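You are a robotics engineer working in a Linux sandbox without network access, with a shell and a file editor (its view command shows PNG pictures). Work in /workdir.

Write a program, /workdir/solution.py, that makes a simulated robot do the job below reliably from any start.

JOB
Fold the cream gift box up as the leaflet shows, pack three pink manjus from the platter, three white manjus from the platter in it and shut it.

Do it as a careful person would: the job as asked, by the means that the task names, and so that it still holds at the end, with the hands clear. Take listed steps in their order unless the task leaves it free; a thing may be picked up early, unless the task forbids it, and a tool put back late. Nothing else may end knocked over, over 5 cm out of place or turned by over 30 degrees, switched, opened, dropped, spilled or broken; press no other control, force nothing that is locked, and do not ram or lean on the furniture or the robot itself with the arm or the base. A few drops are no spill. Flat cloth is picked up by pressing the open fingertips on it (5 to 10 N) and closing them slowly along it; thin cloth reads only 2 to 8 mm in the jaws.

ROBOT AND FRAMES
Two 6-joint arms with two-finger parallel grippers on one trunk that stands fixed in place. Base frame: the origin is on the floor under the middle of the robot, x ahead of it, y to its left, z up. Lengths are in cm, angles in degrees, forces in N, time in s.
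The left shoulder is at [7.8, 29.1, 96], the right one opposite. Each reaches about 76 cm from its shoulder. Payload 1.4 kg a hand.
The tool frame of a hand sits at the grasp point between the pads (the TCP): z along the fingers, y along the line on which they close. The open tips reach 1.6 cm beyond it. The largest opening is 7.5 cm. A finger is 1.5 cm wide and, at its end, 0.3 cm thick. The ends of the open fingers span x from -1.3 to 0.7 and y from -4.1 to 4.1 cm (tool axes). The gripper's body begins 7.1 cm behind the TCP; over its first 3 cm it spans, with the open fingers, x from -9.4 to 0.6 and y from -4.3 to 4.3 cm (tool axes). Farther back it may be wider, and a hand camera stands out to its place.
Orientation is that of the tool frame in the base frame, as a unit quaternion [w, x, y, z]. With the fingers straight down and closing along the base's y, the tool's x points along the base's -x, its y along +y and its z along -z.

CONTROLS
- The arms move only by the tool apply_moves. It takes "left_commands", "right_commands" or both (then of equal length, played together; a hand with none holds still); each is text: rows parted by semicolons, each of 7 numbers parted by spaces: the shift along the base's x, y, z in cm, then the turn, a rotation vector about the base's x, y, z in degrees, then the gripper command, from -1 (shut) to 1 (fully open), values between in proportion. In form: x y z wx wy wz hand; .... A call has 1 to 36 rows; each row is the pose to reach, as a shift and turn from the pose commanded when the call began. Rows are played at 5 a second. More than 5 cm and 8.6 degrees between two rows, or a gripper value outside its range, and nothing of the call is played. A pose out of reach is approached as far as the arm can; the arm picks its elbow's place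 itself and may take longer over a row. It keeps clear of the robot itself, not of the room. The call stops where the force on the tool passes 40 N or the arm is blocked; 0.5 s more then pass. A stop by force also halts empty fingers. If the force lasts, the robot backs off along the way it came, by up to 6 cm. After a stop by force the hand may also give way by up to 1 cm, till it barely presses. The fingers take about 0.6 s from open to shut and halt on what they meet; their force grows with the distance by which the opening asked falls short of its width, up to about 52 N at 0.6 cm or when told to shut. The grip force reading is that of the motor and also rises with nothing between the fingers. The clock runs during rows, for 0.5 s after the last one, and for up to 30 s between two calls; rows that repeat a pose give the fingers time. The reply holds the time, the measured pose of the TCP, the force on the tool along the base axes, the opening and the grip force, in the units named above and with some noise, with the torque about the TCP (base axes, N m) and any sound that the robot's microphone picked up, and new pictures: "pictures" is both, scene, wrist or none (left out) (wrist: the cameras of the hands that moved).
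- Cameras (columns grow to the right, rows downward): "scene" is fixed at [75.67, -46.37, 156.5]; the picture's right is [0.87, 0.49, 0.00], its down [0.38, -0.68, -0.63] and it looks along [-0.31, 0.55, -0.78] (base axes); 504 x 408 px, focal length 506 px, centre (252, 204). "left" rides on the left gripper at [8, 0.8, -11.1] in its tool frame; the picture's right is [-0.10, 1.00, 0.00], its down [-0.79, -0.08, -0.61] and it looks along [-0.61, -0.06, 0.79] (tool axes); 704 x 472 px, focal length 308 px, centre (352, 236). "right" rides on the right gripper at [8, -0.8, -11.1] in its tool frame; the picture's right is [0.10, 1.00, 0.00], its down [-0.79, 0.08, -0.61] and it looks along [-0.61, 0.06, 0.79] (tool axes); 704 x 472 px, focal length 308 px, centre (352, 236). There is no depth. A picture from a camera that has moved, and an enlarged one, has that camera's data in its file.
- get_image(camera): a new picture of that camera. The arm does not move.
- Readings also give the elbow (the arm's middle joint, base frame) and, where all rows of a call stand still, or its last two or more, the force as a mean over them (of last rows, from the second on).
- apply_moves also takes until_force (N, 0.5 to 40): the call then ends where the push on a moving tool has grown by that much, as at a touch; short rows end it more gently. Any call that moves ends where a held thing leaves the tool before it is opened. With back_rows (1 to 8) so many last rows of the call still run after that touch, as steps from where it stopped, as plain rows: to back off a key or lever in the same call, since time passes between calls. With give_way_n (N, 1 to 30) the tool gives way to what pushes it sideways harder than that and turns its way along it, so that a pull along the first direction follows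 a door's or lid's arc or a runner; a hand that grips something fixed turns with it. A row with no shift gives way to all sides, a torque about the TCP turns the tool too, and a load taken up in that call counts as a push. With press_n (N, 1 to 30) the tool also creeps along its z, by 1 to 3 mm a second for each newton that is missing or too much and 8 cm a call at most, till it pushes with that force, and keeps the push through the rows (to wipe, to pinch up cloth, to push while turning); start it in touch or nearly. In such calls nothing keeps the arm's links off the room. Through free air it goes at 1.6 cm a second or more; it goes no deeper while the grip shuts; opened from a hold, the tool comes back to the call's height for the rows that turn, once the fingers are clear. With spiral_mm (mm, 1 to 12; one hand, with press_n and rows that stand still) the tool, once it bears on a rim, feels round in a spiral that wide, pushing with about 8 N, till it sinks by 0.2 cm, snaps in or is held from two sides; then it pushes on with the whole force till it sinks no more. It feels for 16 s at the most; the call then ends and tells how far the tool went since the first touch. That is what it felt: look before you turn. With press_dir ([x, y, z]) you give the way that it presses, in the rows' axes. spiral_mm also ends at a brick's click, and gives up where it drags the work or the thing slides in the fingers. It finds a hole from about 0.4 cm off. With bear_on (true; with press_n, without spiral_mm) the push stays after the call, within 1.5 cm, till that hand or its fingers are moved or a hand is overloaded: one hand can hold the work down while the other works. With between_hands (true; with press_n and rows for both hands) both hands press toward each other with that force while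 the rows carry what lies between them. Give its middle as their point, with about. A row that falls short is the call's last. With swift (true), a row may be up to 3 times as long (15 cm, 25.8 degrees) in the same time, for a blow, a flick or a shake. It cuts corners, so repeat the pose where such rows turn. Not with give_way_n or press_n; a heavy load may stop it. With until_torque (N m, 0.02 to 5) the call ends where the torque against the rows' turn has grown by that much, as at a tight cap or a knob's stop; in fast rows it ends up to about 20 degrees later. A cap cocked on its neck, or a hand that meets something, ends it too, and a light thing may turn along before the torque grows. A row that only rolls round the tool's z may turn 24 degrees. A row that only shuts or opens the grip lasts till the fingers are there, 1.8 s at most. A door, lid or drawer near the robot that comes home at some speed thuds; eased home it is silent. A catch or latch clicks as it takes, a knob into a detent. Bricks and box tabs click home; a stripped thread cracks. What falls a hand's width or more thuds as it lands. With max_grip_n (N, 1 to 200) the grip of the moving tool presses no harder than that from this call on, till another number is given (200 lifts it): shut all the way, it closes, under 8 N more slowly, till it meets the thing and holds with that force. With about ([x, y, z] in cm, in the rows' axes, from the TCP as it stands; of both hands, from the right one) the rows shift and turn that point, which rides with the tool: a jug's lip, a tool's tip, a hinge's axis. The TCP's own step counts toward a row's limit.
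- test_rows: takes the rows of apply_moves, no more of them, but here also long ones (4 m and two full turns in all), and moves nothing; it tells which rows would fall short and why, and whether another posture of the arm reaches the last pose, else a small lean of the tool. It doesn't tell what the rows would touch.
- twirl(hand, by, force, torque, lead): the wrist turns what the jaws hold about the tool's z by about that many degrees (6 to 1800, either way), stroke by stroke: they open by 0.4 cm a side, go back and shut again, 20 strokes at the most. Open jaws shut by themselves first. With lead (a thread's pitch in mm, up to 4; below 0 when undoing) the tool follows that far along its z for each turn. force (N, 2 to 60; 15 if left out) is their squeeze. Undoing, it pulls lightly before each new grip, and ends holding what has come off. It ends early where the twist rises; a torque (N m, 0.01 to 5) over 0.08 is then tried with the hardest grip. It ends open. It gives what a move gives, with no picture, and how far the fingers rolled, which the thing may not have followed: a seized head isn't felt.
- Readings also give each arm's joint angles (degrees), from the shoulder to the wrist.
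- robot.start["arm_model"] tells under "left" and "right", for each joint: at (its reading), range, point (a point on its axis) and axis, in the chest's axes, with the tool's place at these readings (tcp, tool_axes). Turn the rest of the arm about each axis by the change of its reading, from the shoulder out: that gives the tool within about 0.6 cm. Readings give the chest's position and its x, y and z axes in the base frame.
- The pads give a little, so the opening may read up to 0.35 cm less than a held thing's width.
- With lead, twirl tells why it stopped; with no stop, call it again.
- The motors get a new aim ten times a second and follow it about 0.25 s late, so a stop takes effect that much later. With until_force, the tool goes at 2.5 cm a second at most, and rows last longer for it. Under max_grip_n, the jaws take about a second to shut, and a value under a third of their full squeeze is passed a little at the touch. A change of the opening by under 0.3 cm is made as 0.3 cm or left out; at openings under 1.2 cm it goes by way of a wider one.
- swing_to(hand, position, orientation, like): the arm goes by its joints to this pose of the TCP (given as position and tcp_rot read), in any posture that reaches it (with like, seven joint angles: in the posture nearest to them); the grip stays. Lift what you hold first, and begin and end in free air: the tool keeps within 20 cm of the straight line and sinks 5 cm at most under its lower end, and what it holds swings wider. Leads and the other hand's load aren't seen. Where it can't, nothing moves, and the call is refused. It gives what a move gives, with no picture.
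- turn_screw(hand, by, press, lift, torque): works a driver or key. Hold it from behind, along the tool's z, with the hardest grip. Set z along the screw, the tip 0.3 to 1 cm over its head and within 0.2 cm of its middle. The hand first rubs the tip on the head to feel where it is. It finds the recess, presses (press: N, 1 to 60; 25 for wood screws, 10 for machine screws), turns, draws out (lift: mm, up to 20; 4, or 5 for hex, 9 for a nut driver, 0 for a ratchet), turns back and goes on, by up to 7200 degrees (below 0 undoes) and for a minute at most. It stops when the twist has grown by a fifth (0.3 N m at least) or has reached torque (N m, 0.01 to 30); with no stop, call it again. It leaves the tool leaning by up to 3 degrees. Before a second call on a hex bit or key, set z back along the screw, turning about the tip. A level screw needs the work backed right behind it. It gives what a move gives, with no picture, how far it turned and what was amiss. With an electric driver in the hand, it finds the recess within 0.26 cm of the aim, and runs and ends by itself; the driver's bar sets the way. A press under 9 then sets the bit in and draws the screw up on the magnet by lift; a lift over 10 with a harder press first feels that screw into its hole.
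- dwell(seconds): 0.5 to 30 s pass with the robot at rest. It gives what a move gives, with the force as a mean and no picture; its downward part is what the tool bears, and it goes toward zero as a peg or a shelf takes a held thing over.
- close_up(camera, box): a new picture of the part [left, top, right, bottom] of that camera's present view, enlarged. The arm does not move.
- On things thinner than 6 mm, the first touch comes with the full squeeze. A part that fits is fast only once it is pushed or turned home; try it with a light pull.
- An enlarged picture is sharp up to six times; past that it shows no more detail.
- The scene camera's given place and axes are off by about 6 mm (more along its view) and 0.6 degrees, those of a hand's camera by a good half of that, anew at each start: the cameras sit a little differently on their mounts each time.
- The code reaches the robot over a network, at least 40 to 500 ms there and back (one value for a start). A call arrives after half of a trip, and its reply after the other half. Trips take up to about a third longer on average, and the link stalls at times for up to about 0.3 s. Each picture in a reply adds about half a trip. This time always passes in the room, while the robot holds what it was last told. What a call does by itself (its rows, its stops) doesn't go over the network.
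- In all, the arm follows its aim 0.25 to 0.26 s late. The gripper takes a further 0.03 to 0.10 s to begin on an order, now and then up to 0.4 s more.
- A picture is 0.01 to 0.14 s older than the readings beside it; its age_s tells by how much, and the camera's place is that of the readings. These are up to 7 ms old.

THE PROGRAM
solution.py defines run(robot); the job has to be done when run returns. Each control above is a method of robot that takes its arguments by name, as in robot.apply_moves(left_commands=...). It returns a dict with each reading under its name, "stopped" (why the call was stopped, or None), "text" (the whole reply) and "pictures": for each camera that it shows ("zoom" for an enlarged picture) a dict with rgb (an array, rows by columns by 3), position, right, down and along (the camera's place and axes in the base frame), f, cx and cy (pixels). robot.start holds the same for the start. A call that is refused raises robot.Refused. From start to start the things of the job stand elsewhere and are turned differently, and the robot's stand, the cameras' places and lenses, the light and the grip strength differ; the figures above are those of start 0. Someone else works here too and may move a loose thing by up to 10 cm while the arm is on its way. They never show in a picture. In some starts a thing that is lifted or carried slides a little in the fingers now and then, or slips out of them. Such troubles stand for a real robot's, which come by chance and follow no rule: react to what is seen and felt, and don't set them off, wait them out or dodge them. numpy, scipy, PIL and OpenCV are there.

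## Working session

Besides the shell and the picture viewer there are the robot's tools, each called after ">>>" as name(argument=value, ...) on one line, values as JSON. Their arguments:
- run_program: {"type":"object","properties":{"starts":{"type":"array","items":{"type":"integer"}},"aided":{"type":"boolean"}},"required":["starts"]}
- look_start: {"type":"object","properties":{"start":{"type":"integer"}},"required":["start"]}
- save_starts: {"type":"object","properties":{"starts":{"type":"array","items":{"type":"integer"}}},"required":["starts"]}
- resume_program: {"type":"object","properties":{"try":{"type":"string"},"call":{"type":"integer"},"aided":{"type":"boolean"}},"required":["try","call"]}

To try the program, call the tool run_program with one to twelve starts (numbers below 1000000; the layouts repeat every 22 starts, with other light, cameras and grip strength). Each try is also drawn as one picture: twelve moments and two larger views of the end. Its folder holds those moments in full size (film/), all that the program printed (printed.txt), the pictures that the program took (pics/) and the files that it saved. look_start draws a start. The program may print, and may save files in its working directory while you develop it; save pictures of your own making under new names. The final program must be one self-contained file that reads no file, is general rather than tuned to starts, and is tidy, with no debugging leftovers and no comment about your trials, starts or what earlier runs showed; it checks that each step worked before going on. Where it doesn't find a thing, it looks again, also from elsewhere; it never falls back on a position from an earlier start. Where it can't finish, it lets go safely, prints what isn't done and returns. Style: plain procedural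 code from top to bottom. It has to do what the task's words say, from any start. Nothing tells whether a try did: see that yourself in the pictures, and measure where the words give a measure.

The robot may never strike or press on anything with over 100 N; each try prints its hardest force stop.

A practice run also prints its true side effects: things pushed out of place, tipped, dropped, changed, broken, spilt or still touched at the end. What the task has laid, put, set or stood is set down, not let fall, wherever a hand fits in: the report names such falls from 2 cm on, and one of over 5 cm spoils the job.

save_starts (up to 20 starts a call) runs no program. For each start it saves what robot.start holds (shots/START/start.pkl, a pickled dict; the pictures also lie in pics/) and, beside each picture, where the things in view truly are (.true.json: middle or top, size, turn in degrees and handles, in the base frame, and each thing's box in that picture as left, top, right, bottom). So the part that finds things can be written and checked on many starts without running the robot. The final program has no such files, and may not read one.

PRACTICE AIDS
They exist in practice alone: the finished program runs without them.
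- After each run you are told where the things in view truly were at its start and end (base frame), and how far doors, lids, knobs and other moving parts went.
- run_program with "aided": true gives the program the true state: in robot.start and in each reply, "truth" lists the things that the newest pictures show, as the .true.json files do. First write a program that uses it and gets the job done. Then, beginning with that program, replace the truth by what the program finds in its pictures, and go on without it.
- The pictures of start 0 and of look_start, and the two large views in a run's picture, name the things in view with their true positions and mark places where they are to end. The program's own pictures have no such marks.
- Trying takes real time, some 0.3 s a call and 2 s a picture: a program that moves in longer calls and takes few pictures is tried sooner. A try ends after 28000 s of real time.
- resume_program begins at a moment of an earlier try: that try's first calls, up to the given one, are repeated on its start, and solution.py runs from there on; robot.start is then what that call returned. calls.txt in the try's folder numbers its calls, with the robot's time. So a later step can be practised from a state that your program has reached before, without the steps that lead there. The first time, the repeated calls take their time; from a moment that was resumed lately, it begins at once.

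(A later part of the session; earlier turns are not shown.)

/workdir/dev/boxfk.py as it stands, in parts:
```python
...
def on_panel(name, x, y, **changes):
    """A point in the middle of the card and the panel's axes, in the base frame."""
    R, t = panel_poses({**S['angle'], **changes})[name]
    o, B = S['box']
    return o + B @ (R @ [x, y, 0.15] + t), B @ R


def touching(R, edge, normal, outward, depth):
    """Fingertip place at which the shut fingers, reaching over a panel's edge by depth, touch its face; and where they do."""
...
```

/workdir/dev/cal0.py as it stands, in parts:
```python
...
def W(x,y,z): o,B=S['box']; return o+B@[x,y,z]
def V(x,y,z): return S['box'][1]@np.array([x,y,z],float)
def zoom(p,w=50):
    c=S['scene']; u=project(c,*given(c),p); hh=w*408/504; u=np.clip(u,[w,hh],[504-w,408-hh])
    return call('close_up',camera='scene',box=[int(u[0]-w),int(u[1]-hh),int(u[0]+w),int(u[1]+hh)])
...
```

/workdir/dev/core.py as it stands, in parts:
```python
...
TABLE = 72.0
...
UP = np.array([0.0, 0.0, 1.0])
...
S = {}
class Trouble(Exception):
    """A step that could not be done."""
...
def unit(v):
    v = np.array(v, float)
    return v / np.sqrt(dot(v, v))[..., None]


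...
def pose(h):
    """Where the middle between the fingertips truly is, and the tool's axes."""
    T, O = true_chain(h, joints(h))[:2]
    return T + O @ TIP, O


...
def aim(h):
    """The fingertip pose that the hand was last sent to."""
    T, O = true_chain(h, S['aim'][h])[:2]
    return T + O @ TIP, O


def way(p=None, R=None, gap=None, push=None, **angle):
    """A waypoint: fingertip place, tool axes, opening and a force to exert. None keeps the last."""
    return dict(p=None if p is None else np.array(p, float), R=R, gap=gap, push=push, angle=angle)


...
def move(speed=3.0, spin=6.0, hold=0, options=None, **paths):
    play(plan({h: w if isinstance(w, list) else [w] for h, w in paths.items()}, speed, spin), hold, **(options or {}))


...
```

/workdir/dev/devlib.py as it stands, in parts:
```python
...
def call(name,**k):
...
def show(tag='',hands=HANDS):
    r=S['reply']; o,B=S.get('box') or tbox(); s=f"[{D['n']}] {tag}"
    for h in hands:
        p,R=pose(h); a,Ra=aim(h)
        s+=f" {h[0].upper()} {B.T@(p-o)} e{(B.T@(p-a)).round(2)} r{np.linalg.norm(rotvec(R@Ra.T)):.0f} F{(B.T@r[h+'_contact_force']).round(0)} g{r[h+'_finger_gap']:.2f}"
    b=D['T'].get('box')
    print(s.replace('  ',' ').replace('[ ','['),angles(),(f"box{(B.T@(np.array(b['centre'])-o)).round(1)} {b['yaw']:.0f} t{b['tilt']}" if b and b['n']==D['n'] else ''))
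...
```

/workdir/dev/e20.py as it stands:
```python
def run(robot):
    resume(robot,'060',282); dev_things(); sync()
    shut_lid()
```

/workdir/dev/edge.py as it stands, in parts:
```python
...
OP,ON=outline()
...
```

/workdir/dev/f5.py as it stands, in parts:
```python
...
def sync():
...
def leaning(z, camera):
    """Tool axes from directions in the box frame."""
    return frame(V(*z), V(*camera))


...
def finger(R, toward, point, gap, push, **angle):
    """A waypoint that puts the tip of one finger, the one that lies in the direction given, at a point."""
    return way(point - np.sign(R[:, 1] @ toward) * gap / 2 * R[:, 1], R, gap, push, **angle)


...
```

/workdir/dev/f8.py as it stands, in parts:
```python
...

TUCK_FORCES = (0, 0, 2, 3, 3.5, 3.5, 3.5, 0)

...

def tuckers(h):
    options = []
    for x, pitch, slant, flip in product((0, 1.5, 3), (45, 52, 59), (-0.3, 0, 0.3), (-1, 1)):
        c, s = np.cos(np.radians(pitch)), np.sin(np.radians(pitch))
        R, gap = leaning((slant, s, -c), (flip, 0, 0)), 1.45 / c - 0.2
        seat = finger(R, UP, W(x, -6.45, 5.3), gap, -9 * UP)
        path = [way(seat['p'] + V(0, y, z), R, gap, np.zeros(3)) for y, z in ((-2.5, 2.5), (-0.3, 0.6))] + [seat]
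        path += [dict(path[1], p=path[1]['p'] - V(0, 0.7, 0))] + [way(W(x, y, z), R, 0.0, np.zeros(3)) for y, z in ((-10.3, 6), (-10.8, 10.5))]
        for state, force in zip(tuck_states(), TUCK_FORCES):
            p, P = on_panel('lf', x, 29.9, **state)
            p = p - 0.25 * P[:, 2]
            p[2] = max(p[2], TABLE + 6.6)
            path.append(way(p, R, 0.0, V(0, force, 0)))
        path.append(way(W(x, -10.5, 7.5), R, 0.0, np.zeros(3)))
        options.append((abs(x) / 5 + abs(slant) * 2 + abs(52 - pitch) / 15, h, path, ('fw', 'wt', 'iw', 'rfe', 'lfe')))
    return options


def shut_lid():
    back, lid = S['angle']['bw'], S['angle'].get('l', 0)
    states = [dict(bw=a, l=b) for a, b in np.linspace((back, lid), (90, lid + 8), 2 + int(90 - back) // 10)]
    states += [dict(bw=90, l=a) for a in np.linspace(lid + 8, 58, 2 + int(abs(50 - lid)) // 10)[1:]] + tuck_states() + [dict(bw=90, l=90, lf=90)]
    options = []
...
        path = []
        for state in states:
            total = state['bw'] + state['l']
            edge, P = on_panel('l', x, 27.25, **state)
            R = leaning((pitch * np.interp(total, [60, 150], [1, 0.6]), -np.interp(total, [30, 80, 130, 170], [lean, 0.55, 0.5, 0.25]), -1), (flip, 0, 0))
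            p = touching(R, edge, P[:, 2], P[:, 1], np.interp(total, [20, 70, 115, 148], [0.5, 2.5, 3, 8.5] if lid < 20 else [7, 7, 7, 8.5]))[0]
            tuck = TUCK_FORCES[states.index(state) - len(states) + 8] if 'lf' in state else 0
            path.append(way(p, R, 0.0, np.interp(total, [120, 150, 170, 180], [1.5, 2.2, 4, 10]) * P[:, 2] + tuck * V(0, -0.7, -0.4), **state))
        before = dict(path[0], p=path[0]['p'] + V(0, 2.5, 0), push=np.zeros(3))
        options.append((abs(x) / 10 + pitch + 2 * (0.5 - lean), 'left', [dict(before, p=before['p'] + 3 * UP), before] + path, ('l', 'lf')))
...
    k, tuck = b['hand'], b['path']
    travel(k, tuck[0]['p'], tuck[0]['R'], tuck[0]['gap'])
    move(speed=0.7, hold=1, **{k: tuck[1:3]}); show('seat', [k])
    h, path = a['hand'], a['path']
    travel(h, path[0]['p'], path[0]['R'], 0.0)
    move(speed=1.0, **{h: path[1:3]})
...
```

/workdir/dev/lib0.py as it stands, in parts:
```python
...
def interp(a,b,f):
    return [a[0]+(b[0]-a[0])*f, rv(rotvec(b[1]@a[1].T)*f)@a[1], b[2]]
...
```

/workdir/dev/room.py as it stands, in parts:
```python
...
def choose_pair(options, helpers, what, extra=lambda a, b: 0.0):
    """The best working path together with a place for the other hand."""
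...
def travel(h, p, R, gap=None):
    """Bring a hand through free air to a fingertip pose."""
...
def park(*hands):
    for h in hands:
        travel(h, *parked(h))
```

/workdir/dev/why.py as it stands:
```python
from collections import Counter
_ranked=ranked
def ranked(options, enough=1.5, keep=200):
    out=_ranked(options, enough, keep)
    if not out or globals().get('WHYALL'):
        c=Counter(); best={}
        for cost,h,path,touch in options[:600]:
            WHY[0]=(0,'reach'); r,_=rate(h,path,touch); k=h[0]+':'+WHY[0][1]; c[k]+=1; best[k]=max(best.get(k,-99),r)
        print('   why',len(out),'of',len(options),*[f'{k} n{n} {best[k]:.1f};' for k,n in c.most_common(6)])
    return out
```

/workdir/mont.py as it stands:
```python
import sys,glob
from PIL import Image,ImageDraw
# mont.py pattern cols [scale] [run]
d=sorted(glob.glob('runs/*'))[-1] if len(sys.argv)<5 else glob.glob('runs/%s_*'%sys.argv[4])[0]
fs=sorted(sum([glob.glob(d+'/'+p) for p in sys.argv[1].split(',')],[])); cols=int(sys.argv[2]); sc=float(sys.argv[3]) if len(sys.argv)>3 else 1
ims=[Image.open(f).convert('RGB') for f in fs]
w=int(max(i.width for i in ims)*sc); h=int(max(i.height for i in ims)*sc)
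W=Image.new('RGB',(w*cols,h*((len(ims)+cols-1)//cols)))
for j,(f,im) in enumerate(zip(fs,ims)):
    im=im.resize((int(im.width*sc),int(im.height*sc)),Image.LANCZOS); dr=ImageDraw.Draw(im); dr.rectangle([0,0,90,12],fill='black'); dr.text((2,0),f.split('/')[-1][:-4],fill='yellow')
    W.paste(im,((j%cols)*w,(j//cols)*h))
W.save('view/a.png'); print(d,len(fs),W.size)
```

>>> resume_program(try="060_start0", call=282, aided=true)

```text
start 0: the program ran to its end; ended at 1059 s after 35 calls; force stops 0; side effects: bun box lid is still touched; picture: runs/062_start0/film.png
truly, at the start (base frame, cm): cream gift box middle [40.8, 15.8, 72.1], turned -46.0 degrees; pink manju middle [63.1, 0.9, 74.2], turned -45.0 degrees; cream gift box inside top [40.9, 16.0, 72.3], turned -46.0 degrees; pink manju middle [57.6, -4.6, 74.2], turned -45.0 degrees; pink manju middle [52.1, -10.1, 74.2], turned -45.0 degrees; white manju middle [57.8, -15.8, 74.2], turned -45.0 degrees; white manju middle [63.3, -10.2, 74.2], turned -45.0 degrees; white manju middle [68.8, -4.7, 74.2], turned -45.0 degrees; cream gift box left front ear middle [24.6, 17.9, 72.1], turned to -0.0 degrees (shut 90.0, open 0.0); cream gift box front wall middle [33.4, 8.8, 72.1], turned to -0.0 degrees (shut 90.0, open 0.0); cream gift box wall top middle [31.3, 6.8, 72.1], turned to -0.0 degrees (shut 90.0, open 0.0); cream gift box left side middle [32.0, 25.0, 72.1], turned to 0.0 degrees (shut 90.0, open 0.0); cream gift box inner wall middle [29.3, 4.8, 72.1], turned to -0.0 degrees (shut 90.0, open 0.0); cream gift box right front ear middle [42.2, -0.4, 72.1], turned to -0.0 degrees (shut 90.0, open 0.0); cream gift box left back ear middle [39.3, 32.1, 72.1], turned to 0.0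 degrees (shut 90.0, open 0.0); cream gift box back wall middle [48.2, 22.9, 72.1], turned to -0.0 degrees (shut 90.0, open 0.0)
truly, at the end (base frame, cm): cream gift box middle [37.5, 9.5, 72.1], turned -42.0 degrees; pink manju middle [63.1, 0.9, 74.2], turned -45.0 degrees; pink manju middle [57.6, -4.6, 74.2], turned -45.0 degrees; pink manju middle [52.1, -10.1, 74.2], turned -45.0 degrees; white manju middle [57.8, -15.8, 74.2], turned -45.0 degrees; white manju middle [63.3, -10.2, 74.2], turned -45.0 degrees; white manju middle [68.8, -4.7, 74.2], turned -45.0 degrees; cream gift box lid middle [38.6, 10.7, 80.3], turned to 69.9 degrees (shut 90.0, open 0.0); cream gift box lid flap middle [32.8, 4.4, 83.2], turned to 30.6 degrees (shut 90.0, open 0.0); cream gift box right lid wing middle [45.0, 3.4, 78.7], turned to 90.7 degrees (shut 90.0, open 0.0); cream gift box back wall middle [42.8, 15.3, 74.7], turned to 84.8 degrees (shut 90.0, open 0.0); cream gift box wall top middle [32.5, 4.0, 77.3], turned to 78.9 degrees (shut 90.0, open 0.0); cream gift box inner wall middle [32.8, 4.3, 74.9], turned to 100.1 degrees (shut 90.0, open 0.0); cream gift box left lid wing middle [30.7, 16.3, 78.7], turned to 93.5 degrees (shut 90.0, open 0.0); cream gift box right back ear middle [47.8, 10.0, 74.7], turned to 90.7 degrees (shut 90.0, open 0.0); cream gift box right side middle [45.0, 2.7, 74.7], turned to 89.9 degrees (shut 90.0, open 0.0)
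truly, parts that move: cream gift box left front ear turns from 90 (shut) to 0 (open) degrees: -0 at the start, -0 to -0 on the way, -0 at the end; cream gift box front wall turns from 90 (shut) to 0 (open) degrees: -0 at the start, -0 to 90.5 on the way, 89.6 at the end; cream gift box wall top turns from 90 (shut) to 0 (open) degrees: -0 at the start, -0 to 78.9 on the way, 78.9 at the end; cream gift box left side turns from 90 (shut) to 0 (open) degrees: 0 at the start, 0 to 89.9 on the way, 89.9 at the end; cream gift box inner wall turns from 90 (shut) to 0 (open) degrees: -0 at the start, -0 to 100.2 on the way, 100.1 at the end; cream gift box right front ear turns from 90 (shut) to 0 (open) degrees: -0 at the start, -0 to 89.9 on the way, 89.9 at the end; cream gift box left back ear turns from 90 (shut) to 0 (open) degrees: 0 at the start, 0 to 96.1 on the way, 96.1 at the end; cream gift box back wall turns from 90 (shut) to 0 (open) degrees: -0 at the start, -0 to 90.7 on the way, 84.8 at the end
   sync [36.6  8.7] -45.0 ls90 lfe90 rfe90 lbe96 bw25 llw94 lf71 iw100 rs90 fw90 wt79 rbe98 rlw91
 > shut the lid l c1.2 leaflet1.3 p[ 2. 28. 10.] z[ 0.4 -0.1 -0.9] x[-0.9 -0.1 -0.4] r c1.4 robot1.3 p[ 1. -10.  7.] z[-0.3 0.7 -0.7] x[-1. -0.2 0.2] apart 1.2
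[285] seat R [1.59 -7.33 4.5 ] e[0.09 -0.23 -0.14] r1 F[0. -5. 13.] g1.87 fw=90 rbe=97 box[-0.1  0.4  0.1] -44 t0
[298] L [1.4  1.38 12.5 ] e[-0.1 -0.6  0.19] r2 F[-1. 0. 2.] g0.00 bw=91 l=44 box[-0.1  0.4  0.1] -44 t0
[299] L [1.31 1.24 10.52] e[-0.19 -0.83 0.04] r2 F[-0. 1. 2.] g0.00 l=54 box[-0.1  0.4  0.1] -44 t0
[300] L [1.28 1.49 9.02] e[-0.22 -1.06 0.17] r3 F[0. 1. 2.] g0.00 l=61 box[-0.1  0.4  0.1] -44 t0
[302] touch L [1.23 1.56 8.58] e[-0.27 -0.87 -0.08] r2 F[-0. 0. 2.] g0.00 R [1.71 -7.11 10.44] e[0.21 -0.09 -0.35] r1 F[0. -1. 0.] g0.00 fw=90 l=64 box[-0.1  0.4  0.1] -45 t0
[303] half L [1.22 1.38 8.35] e[-0.28 -1.05 -0.3 ] r2 F[-0. 0. 2.] g0.00 R [1.84 -5.65 10.63] e[0.34 0.82 0.42] r2 F[-0. -1. 1.] g0.00 l=66 box[-0.1  0.4  0.1] -45 t0
[304] tuck L [0.98 1.16 7.65] e[-0.52 -0.95 -0.43] r2 F[1. 2. 1.] g0.00 R [1.83 -5.26 8.7 ] e[0.33 0.62 0.37] r2 F[1. -2. 1.] g0.00 l=74 box[-0.3  1.1  0.1] -43 t0
[306] in L [0.73 0.31 6.36] e[-0.77 -1.31 -0.4 ] r3 F[2. 2. 2.] g0.00 R [1.98 -4.71 8.08] e[0.48 1.7 1.48] r4 F[0. 0. 1.] g0.00 l=83 lf=52 box[-0.5  0.9  0.1] -42 t0
[310] lid L [0.64 0.57 5.73] e[-0.86 -0.87 0.11] r3 F[1. -1. 13.] g0.00 l=86 lf=31 box[-0.5  0.9  0.1] -42 t0
[311] press L [0.47 0.52 5.31] e[-1.03 -0.92 -0.31] r3 F[-1. -1. 22.] g0.00 bw=90 l=88 lf=12 box[-0.5  0.9  0.1] -42 t0
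   sync [36.9  9.7] -42.0 ls90 lfe90 rfe90 lbe96 bw90 llw94 l88 lf12 iw100 rs90 fw90 wt79 rbe97 rlw91
[314] off L [2.14 1.12 8.77] e[0.13 -0.29 0.15] r1 F[-2. -0. -1.] g0.00 bw=85 l=71 lf=31 rbe=91 box[0.6 0.3 0.1] -42 t0
   sync [37.5  9.5] -42.0 ls90 lfe90 rfe90 lbe96 bw85 llw94 l70 lf31 iw100 rs90 fw90 wt79 rbe91 rlw91
```

```bash
cd /workdir; python3 mont.py 'pics/*zoom.png' 4 0.7
```

```text
runs/062_start0 3 (1408, 285)
```

View /workdir/view/a.png

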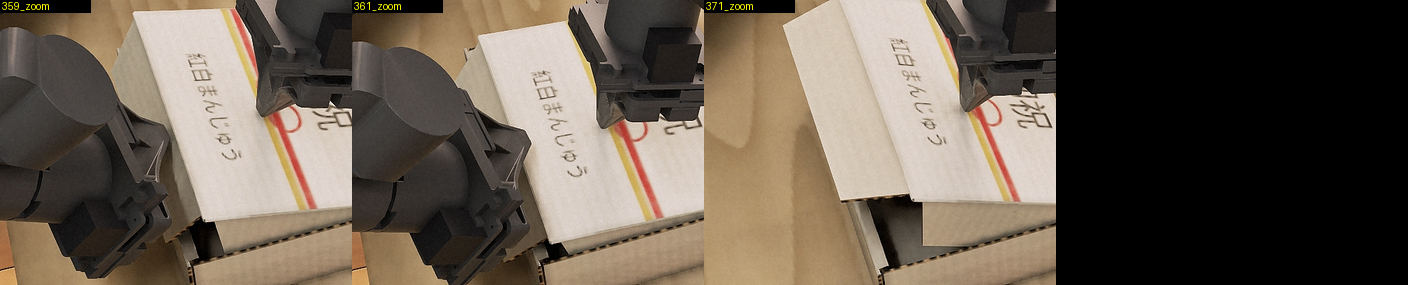

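```bash
cd /workdir
python3 - <<'EOF'
s=open('dev/f8.py').read()
s=s[:s.index('TUCK_FORCES = ')]+'''def tuckers(h):
    options = []
    for x, pitch, slant, flip in product((0, 1.5, 3), (0.75, 0.9), (-0.3, 0, 0.3), (-1, 1)):
        R, steep = leaning((slant, pitch, -1), (flip, 0, 0)), leaning((slant, 0.5, -1), (flip, 0, 0))
        seat = finger(R, UP, W(x, -6.5, 5.2), 1.7, -9 * UP)
        path = [way(seat['p'] + V(0, y, z), R, 1.7, np.zeros(3)) for y, z in ((-2.5, 2.5), (-0.3, 0.8))] + [seat]
        path += [dict(path[1], p=path[1]['p'] + V(0, -0.8, 0.4))]
        path += [way(W(x, y, z), steep, 0.0, V(0, force, 0)) for y, z, force in ((-10.3, 6.3, 0), (-8.6, 6.2, 0), (-6.2, 6.1, 2), (-6.4, 6.1, 2), (-10.5, 7.5, 0))]
        options.append((abs(x) / 5 + abs(slant) * 2 + 0.9 - pitch, h, path, ('fw', 'wt', 'iw', 'rfe', 'lfe')))
    return options


def shut_lid():
    back, lid = S['angle']['bw'], S['angle'].get('l', 0)
    states = [dict(bw=a, l=b) for a, b in np.linspace((back, lid), (90, lid + 8), 2 + int(90 - back) // 10)]
    states += [dict(bw=90, l=a) for a in (*np.linspace(lid + 8, 56, 2 + int(abs(48 - lid)) // 10)[1:], 78, 90)]
    options = []
    for x, pitch, lean, flip in product((0, 1.5, 3), (0, 0.2, 0.4, 0.6, 0.8), (0.15, 0.3, 0.5), (-1, 1)):
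        path = []
        for state in states:
            total = state['bw'] + state['l']
            edge, P = on_panel('l', x, 27.25, **state)
            R = leaning((pitch * np.interp(total, [60, 150], [1, 0.6]), -np.interp(total, [30, 80, 130, 170], [lean, 0.55, 0.5, 0.3]), -1), (flip, 0, 0))
            p = touching(R, edge, P[:, 2], P[:, 1], np.interp(total, [20, 70, 115, 146], [0.5, 2.5, 3, 8] if lid < 20 else [7, 7, 7, 8]))[0]
            path.append(way(p, R, 0.0, np.interp(total, [150, 168, 180], [1.3, 7, 12]) * P[:, 2], **state))
        before = dict(path[0], p=path[0]['p'] + V(0, 2.5, 0), push=np.zeros(3))
        options.append((abs(x) / 10 + pitch + 2 * (0.5 - lean), 'left', [dict(before, p=before['p'] + 3 * UP), before] + path, ('l', 'lf')))
    a, b = choose_pair(options, tuckers, 'shut the lid', lambda a, b: abs((a['path'][-1]['p'] - b['path'][-1]['p']) @ V(1, 0, 0)))
    k, tuck = b['hand'], b['path']
    travel(k, tuck[0]['p'], tuck[0]['R'], tuck[0]['gap'])
    move(speed=0.7, hold=1, **{k: tuck[1:3]}); show('seat', [k])
    h, path = a['hand'], a['path']
    travel(h, path[0]['p'], path[0]['R'], 0.0)
    move(speed=1.0, **{h: path[1:3]})
    for w in path[3:-2]:
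        move(speed=0.7, hold=1, **{h: w})
        if (aim(h)[0] - pose(h)[0]) @ unit(w['push']) > 1.5: raise Trouble('the lid sticks')
    show('lid', [h])
    move(speed=0.7, **{k: tuck[3:6]}); show('touch')
    move(speed=0.4, hold=1, **{k: tuck[6]}); show('tuck'); zoom(W(0, -3, 6), 60)
    move(speed=0.3, hold=1, **{k: tuck[7], h: path[-2]}); show('in'); zoom(W(0, -3, 6), 60)
    if (aim(h)[0] - pose(h)[0]) @ unit(path[-2]['push']) > 0.5: raise Trouble('the flap sticks')
    move(speed=0.7, **{k: tuck[8]}); park(k); sync()
    if S['angle']['lf'] < 80 and not globals().get('DRY'): raise Trouble('flap outside')
    move(speed=0.5, hold=1, **{h: path[-1]}); show('lid', [h])
    move(hold=2, **{h: way(push=-20 * UP)}); show('press', [h]); sync()
    call('dwell', seconds=8)
    move(speed=0.5, **{h: [way(push=np.zeros(3)), way(aim(h)[0] + V(0, 1, 3))]}); show('off', [h])
    call('dwell', seconds=30); sync()
    zoom(W(0, -3, 6), 60)
'''
open('dev/f8.py','w').write(s)
EOF
./mk.sh f5.py f6.py f7.py f8.py why.py e20.py; cd dev; OMP_NUM_THREADS=1 python3 dry.py 0 2>&1 | grep -v '^ *File\|^    '
```

```text
   sync [36.6  8.7] -45.0 ls90 lfe90 rfe90 lbe96 bw25 llw94 lf71 iw100 rs90 fw90 wt79 rbe98 rlw91
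 > shut the lid l c1.5 lf1.1 p[ 0. 28. 10.] z[ 0.6 -0.1 -0.8] x[-0.8 -0.1 -0.6] r c0.8 robot0.9 p[ -0. -10.  7.] z[-0.2 0.6 -0.8] x[-1. -0.1 0.2] apart 1.1
dry ok 308
```

>>> resume_program(try="060_start0", call=282, aided=true)

```text
start 0: the program crashed; ended at 997 s after 22 calls; force stops 0; side effects: bun box lid is still touched; bun box flap is still touched; picture: runs/063_start0/film.png
truly, at the start (base frame, cm): cream gift box middle [40.8, 15.8, 72.1], turned -46.0 degrees; pink manju middle [63.1, 0.9, 74.2], turned -45.0 degrees; cream gift box inside top [40.9, 16.0, 72.3], turned -46.0 degrees; pink manju middle [57.6, -4.6, 74.2], turned -45.0 degrees; pink manju middle [52.1, -10.1, 74.2], turned -45.0 degrees; white manju middle [57.8, -15.8, 74.2], turned -45.0 degrees; white manju middle [63.3, -10.2, 74.2], turned -45.0 degrees; white manju middle [68.8, -4.7, 74.2], turned -45.0 degrees; cream gift box left front ear middle [24.6, 17.9, 72.1], turned to -0.0 degrees (shut 90.0, open 0.0); cream gift box front wall middle [33.4, 8.8, 72.1], turned to -0.0 degrees (shut 90.0, open 0.0); cream gift box wall top middle [31.3, 6.8, 72.1], turned to -0.0 degrees (shut 90.0, open 0.0); cream gift box left side middle [32.0, 25.0, 72.1], turned to 0.0 degrees (shut 90.0, open 0.0); cream gift box inner wall middle [29.3, 4.8, 72.1], turned to -0.0 degrees (shut 90.0, open 0.0); cream gift box right front ear middle [42.2, -0.4, 72.1], turned to -0.0 degrees (shut 90.0, open 0.0); cream gift box left back ear middle [39.3, 32.1, 72.1], turned to 0.0 degrees (shut 90.0, open 0.0); cream gift box back wall middle [48.2, 22.9, 72.1], turned to -0.0 degrees (shut 90.0, open 0.0)
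truly, at the end (base frame, cm): cream gift box middle [37.1, 9.3, 72.1], turned -42.0 degrees; pink manju middle [63.1, 0.9, 74.2], turned -45.0 degrees; pink manju middle [57.6, -4.6, 74.2], turned -45.0 degrees; pink manju middle [52.1, -10.1, 74.2], turned -45.0 degrees; white manju middle [57.8, -15.8, 74.2], turned -45.0 degrees; white manju middle [63.3, -10.2, 74.2], turned -45.0 degrees; white manju middle [68.8, -4.7, 74.2], turned -45.0 degrees; cream gift box lid middle [37.8, 10.0, 79.6], turned to 71.7 degrees (shut 90.0, open 0.0); cream gift box wall top middle [32.1, 3.9, 77.3], turned to 78.8 degrees (shut 90.0, open 0.0); cream gift box lid flap middle [32.2, 3.9, 80.5], turned to 62.0 degrees (shut 90.0, open 0.0); cream gift box front wall middle [31.9, 3.6, 74.7], turned to 89.6 degrees (shut 90.0, open 0.0); cream gift box inner wall middle [32.4, 4.2, 74.9], turned to 100.2 degrees (shut 90.0, open 0.0); cream gift box right front ear middle [37.5, -1.0, 74.7], turned to 89.6 degrees (shut 90.0, open 0.0); cream gift box back wall middle [42.3, 15.0, 74.7], turned to 89.2 degrees (shut 90.0, open 0.0); cream gift box left lid wing middle [30.0, 15.8, 77.9], turned to 93.5 degrees (shut 90.0, open 0.0); cream gift box right lid wing middle [44.3, 2.8, 77.9], turned to 90.7 degrees (shut 90.0, open 0.0)
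truly, parts that move: cream gift box left front ear turns from 90 (shut) to 0 (open) degrees: -0 at the start, -0 to -0 on the way, -0 at the end; cream gift box front wall turns from 90 (shut) to 0 (open) degrees: -0 at the start, -0 to 90.5 on the way, 89.6 at the end; cream gift box wall top turns from 90 (shut) to 0 (open) degrees: -0 at the start, -0 to 78.8 on the way, 78.8 at the end; cream gift box left side turns from 90 (shut) to 0 (open) degrees: 0 at the start, 0 to 89.9 on the way, 89.9 at the end; cream gift box inner wall turns from 90 (shut) to 0 (open) degrees: -0 at the start, -0 to 100.2 on the way, 100.2 at the end; cream gift box right front ear turns from 90 (shut) to 0 (open) degrees: -0 at the start, -0 to 89.6 on the way, 89.6 at the end; cream gift box left back ear turns from 90 (shut) to 0 (open) degrees: 0 at the start, 0 to 96.1 on the way, 96.1 at the end; cream gift box back wall turns from 90 (shut) to 0 (open) degrees: -0 at the start, -0 to 90.7 on the way, 89.2 at the end
   sync [36.6  8.7] -45.0 ls90 lfe90 rfe90 lbe96 bw25 llw94 lf71 iw100 rs90 fw90 wt79 rbe98 rlw91
 > shut the lid l c1.5 lf1.1 p[ 0. 28. 10.] z[ 0.6 -0.1 -0.8] x[-0.8 -0.1 -0.6] r c0.8 robot0.9 p[ -0. -10.  7.] z[-0.2 0.6 -0.8] x[-1. -0.1 0.2] apart 1.1
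[285] seat R [0.09 -7.33 4.64] e[0.09 -0.15 -0.05] r1 F[0. -4. 13.] g1.76 fw=90 rbe=97 box[-0.2  0.6  0.1] -44 t0
[299] lid L [-0.07 1.65 9.54] e[-0.07 -0.66 0.13] r2 F[0. -0. 2.] g0.00 bw=91 l=60 box[-0.2  0.6  0.1] -44 t0
[300] touch L [-0.06 1.68 9.47] e[-0.06 -0.63 0.06] r2 F[0. 0. 3.] g0.00 R [-0.02 -8.69 6.11] e[-0.02 -0.09 -0.09] r0 F[0. -3. 1.] g0.00 fw=90 box[-0.2  0.5  0.1] -44 t0
[301] tuck L [-0.1  1.72 9.41] e[-0.1 -0.58 -0. ] r2 F[0. 1. 4.] g0.00 R [0.29 -6.18 5.83] e[0.3  0.03 -0.26] r1 F[0. -3. -0.] g0.00 lf=83 box[-0.1  0.6  0.1] -43 t0
[303] in L [0.06 1.35 7.98] e[0.07 0.18 0.89] r1 F[-0. 3. 11.] g0.00 R [0.26 -7.52 5.04] e[0.26 -1.12 -1.06] r3 F[0. -2. -3.] g0.00 bw=89 l=72 lf=62 box[-0.1  0.8  0.1] -42 t0
Traceback (most recent call last):
  File "solution.py", line 1239, in run
    shut_lid()
    ~~~~~~~~^^
  File "solution.py", line 1218, in shut_lid
    if (aim(h)[0] - pose(h)[0]) @ unit(path[-2]['push']) > 0.5: raise Trouble('the flap sticks')
                                                                ^^^^^^^^^^^^^^^^^^^^^^^^^^^^^^^^
<run_path>.Trouble: the flap sticks
```

```bash
cd /workdir; python3 mont.py 'pics/*zoom.png' 4 0.7
```

```text
runs/063_start0 2 (1408, 285)
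```

View /workdir/view/a.png

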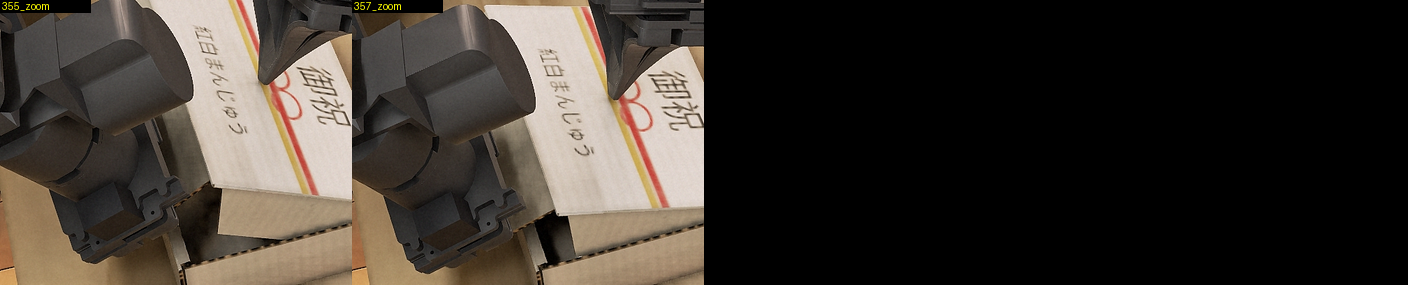

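```bash
cd /workdir
python3 - <<'EOF'
s=open('dev/f8.py').read()
a=s.index('def tuckers'); b=s.index('def shut_lid')
s=s[:a]+'''def tucking(x, R, lid):
    """Waypoints of a fingertip that bends the flap in and goes down with it behind the front wall."""
    flap, path = S['angle']['lf'], []
    for l, lf, force in ((lid, flap - 30, 0), (lid, flap, 0), (lid, (flap + 112) / 2, 0.7), (lid, 112, 1.5), (70, 112, 1.5), (76, 108, 1.5)):
        p, P = on_panel('lf', x, 30.2, bw=90, l=l, lf=lf)
        p = p - 0.25 * P[:, 2]
        p[2] = max(p[2], TABLE + 6.3)
        path.append(way(p, R, 0.0, force * P[:, 2]))
    return path + [way(W(x, -10.5, 7.5), R, 0.0, np.zeros(3))]


def tuckers(h):
    options = []
    for x, pitch, slant, flip in product((0, 1.5, 3), (0.85, 1.1), (-0.3, 0, 0.3), (-1, 1)):
        R = leaning((slant, pitch, -1), (flip, 0, 0))
        seat = finger(R, UP, W(x, -6.7, 5.3), 1.8, -9 * UP)
        path = [way(seat['p'] + V(0, y, z), R, 1.8, np.zeros(3)) for y, z in ((-2.5, 2.5), (-0.1, 0.8))] + [seat]
        path += [dict(path[1], p=path[1]['p'] + V(0, -1, 0.4))] + [way(W(x, y, z), R, 0.0, np.zeros(3)) for y, z in ((-10.3, 6.3), (-10.8, 11))]
        options.append((abs(x) / 5 + abs(slant) * 2 + 1.1 - pitch, h, path + tucking(x, R, 60), ('fw', 'wt', 'iw', 'rfe', 'lfe')))
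    return options


'''+s[b:]
s=s.replace("[1:], 78, 90)]","[1:], 69, 76, 90)]").replace("np.interp(total, [150, 168, 180], [1.3, 7, 12])","np.interp(total, [150, 159, 166, 180], [1.3, 1.8, 4, 12])").replace("for w in path[3:-2]:","for w in path[3:-3]:")
a=s.index("    move(speed=0.7, **{k: tuck[3:6]})"); b=s.index("    if S['angle']['lf'] < 80")
s=s[:a]+'''    move(speed=0.7, **{k: tuck[3:6]})
    S['box'] = W(0, 0.3, 0), S['box'][1]
    x, y, z = (pose(h)[0] - W(0, 7.65, 5.5)) @ S['box'][1]
    lid = np.degrees(np.arctan2(-y, z)); print('lid', lid)
    tuck = tucking((tuck[2]['p'] - W(0, 0, 0)) @ V(1, 0, 0), tuck[2]['R'], lid)
    move(speed=0.5, **{k: tuck[:2]}); show('touch')
    move(speed=0.4, hold=1, **{k: tuck[2:4]}); show('tuck'); zoom(W(0, -3, 6), 60)
    move(speed=0.3, **{k: tuck[4], h: path[-3]}); show('down')
    move(speed=0.3, hold=1, **{k: tuck[5], h: path[-2]}); show('in'); zoom(W(0, -3, 6), 60)
    if (aim(h)[0] - pose(h)[0]) @ unit(path[-2]['push']) > 0.7: raise Trouble('the flap sticks')
    move(speed=0.7, **{k: tuck[6]}); park(k); sync()
'''+s[b:]
open('dev/f8.py','w').write(s)
EOF
./mk.sh f5.py f6.py f7.py f8.py why.py e20.py; cd dev; OMP_NUM_THREADS=1 python3 dry.py 0 2>&1 | grep -v '^ *File\|^    '
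```

```text
   sync [36.6  8.7] -45.0 ls90 lfe90 rfe90 lbe96 bw25 llw94 lf71 iw100 rs90 fw90 wt79 rbe98 rlw91
 > shut the lid l c1.2 leaflet1.3 p[ 2. 28. 10.] z[ 0.4 -0.1 -0.9] x[-0.9 -0.1 -0.4] r c1.1 robot1.1 p[ 2. -10.  7.] z[-0.2 0.6 -0.7] x[-1. -0.1 0.2] apart 1.7
lid 55.72266089910079
dry ok 310
```

```bash
cd /workdir; cat mk.sh; ls dev; wc -l dev/*.py | tail -60
```

```text
#!/bin/bash
cd /workdir/dev
( cat core.py body.py model.py boxfk.py room.py; sed -e '/^from model/d' -e 's/project(/project0(/g' edge.py; cat vis0.py devlib.py cal0.py "$@" ) > ../solution.py
python3 -m py_compile ../solution.py
an1.py
an10.py
an11.py
an12.py
an13.py
an14.py
an2.py
an3.py
an4.py
an5.py
an6.py
an7.py
an8.py
an9.py
body.py
boxfk.py
cal0.py
core.py
devlib.py
dry.py
e0.py
e1.py
e10.py
e11.py
e12.py
e13.py
e14.py
e15.py
e16.py
e17.py
e18.py
e19.py
e2.py
e20.py
e21.py
e3.py
e4.py
e5.py
e6.py
e7.py
e8.py
e9.py
edge.py
f1.py
f2.py
f3.py
f4.py
f5.py
f6.py
f7.py
f8.py
kin.py
lib0.py
model.py
rect.py
room.py
vis0.py
why.py
    16 dev/an1.py
    22 dev/an10.py
    24 dev/an11.py
    10 dev/an12.py
    19 dev/an13.py
    19 dev/an14.py
    32 dev/an2.py
    22 dev/an3.py
    18 dev/an4.py
    27 dev/an5.py
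    15 dev/an6.py
     9 dev/an7.py
    32 dev/an8.py
    10 dev/an9.py
    30 dev/body.py
    33 dev/boxfk.py
    29 dev/cal0.py
   253 dev/core.py
    44 dev/devlib.py
    18 dev/dry.py
     1 dev/e0.py
    14 dev/e1.py
    13 dev/e10.py
     6 dev/e11.py
    18 dev/e12.py
    14 dev/e13.py
     3 dev/e14.py
     7 dev/e15.py
     8 dev/e16.py
     5 dev/e17.py
     5 dev/e18.py
    13 dev/e19.py
    19 dev/e2.py
     3 dev/e20.py
     8 dev/e21.py
    18 dev/e3.py
    17 dev/e4.py
    14 dev/e5.py
    12 dev/e6.py
     5 dev/e7.py
    21 dev/e8.py
     9 dev/e9.py
    43 dev/edge.py
   104 dev/f1.py
   161 dev/f2.py
   252 dev/f3.py
   279 dev/f4.py
   285 dev/f5.py
    83 dev/f6.py
   102 dev/f7.py
    88 dev/f8.py
    25 dev/kin.py
    93 dev/lib0.py
    23 dev/model.py
    20 dev/rect.py
   189 dev/room.py
    41 dev/vis0.py
    10 dev/why.py
  2713 total
```

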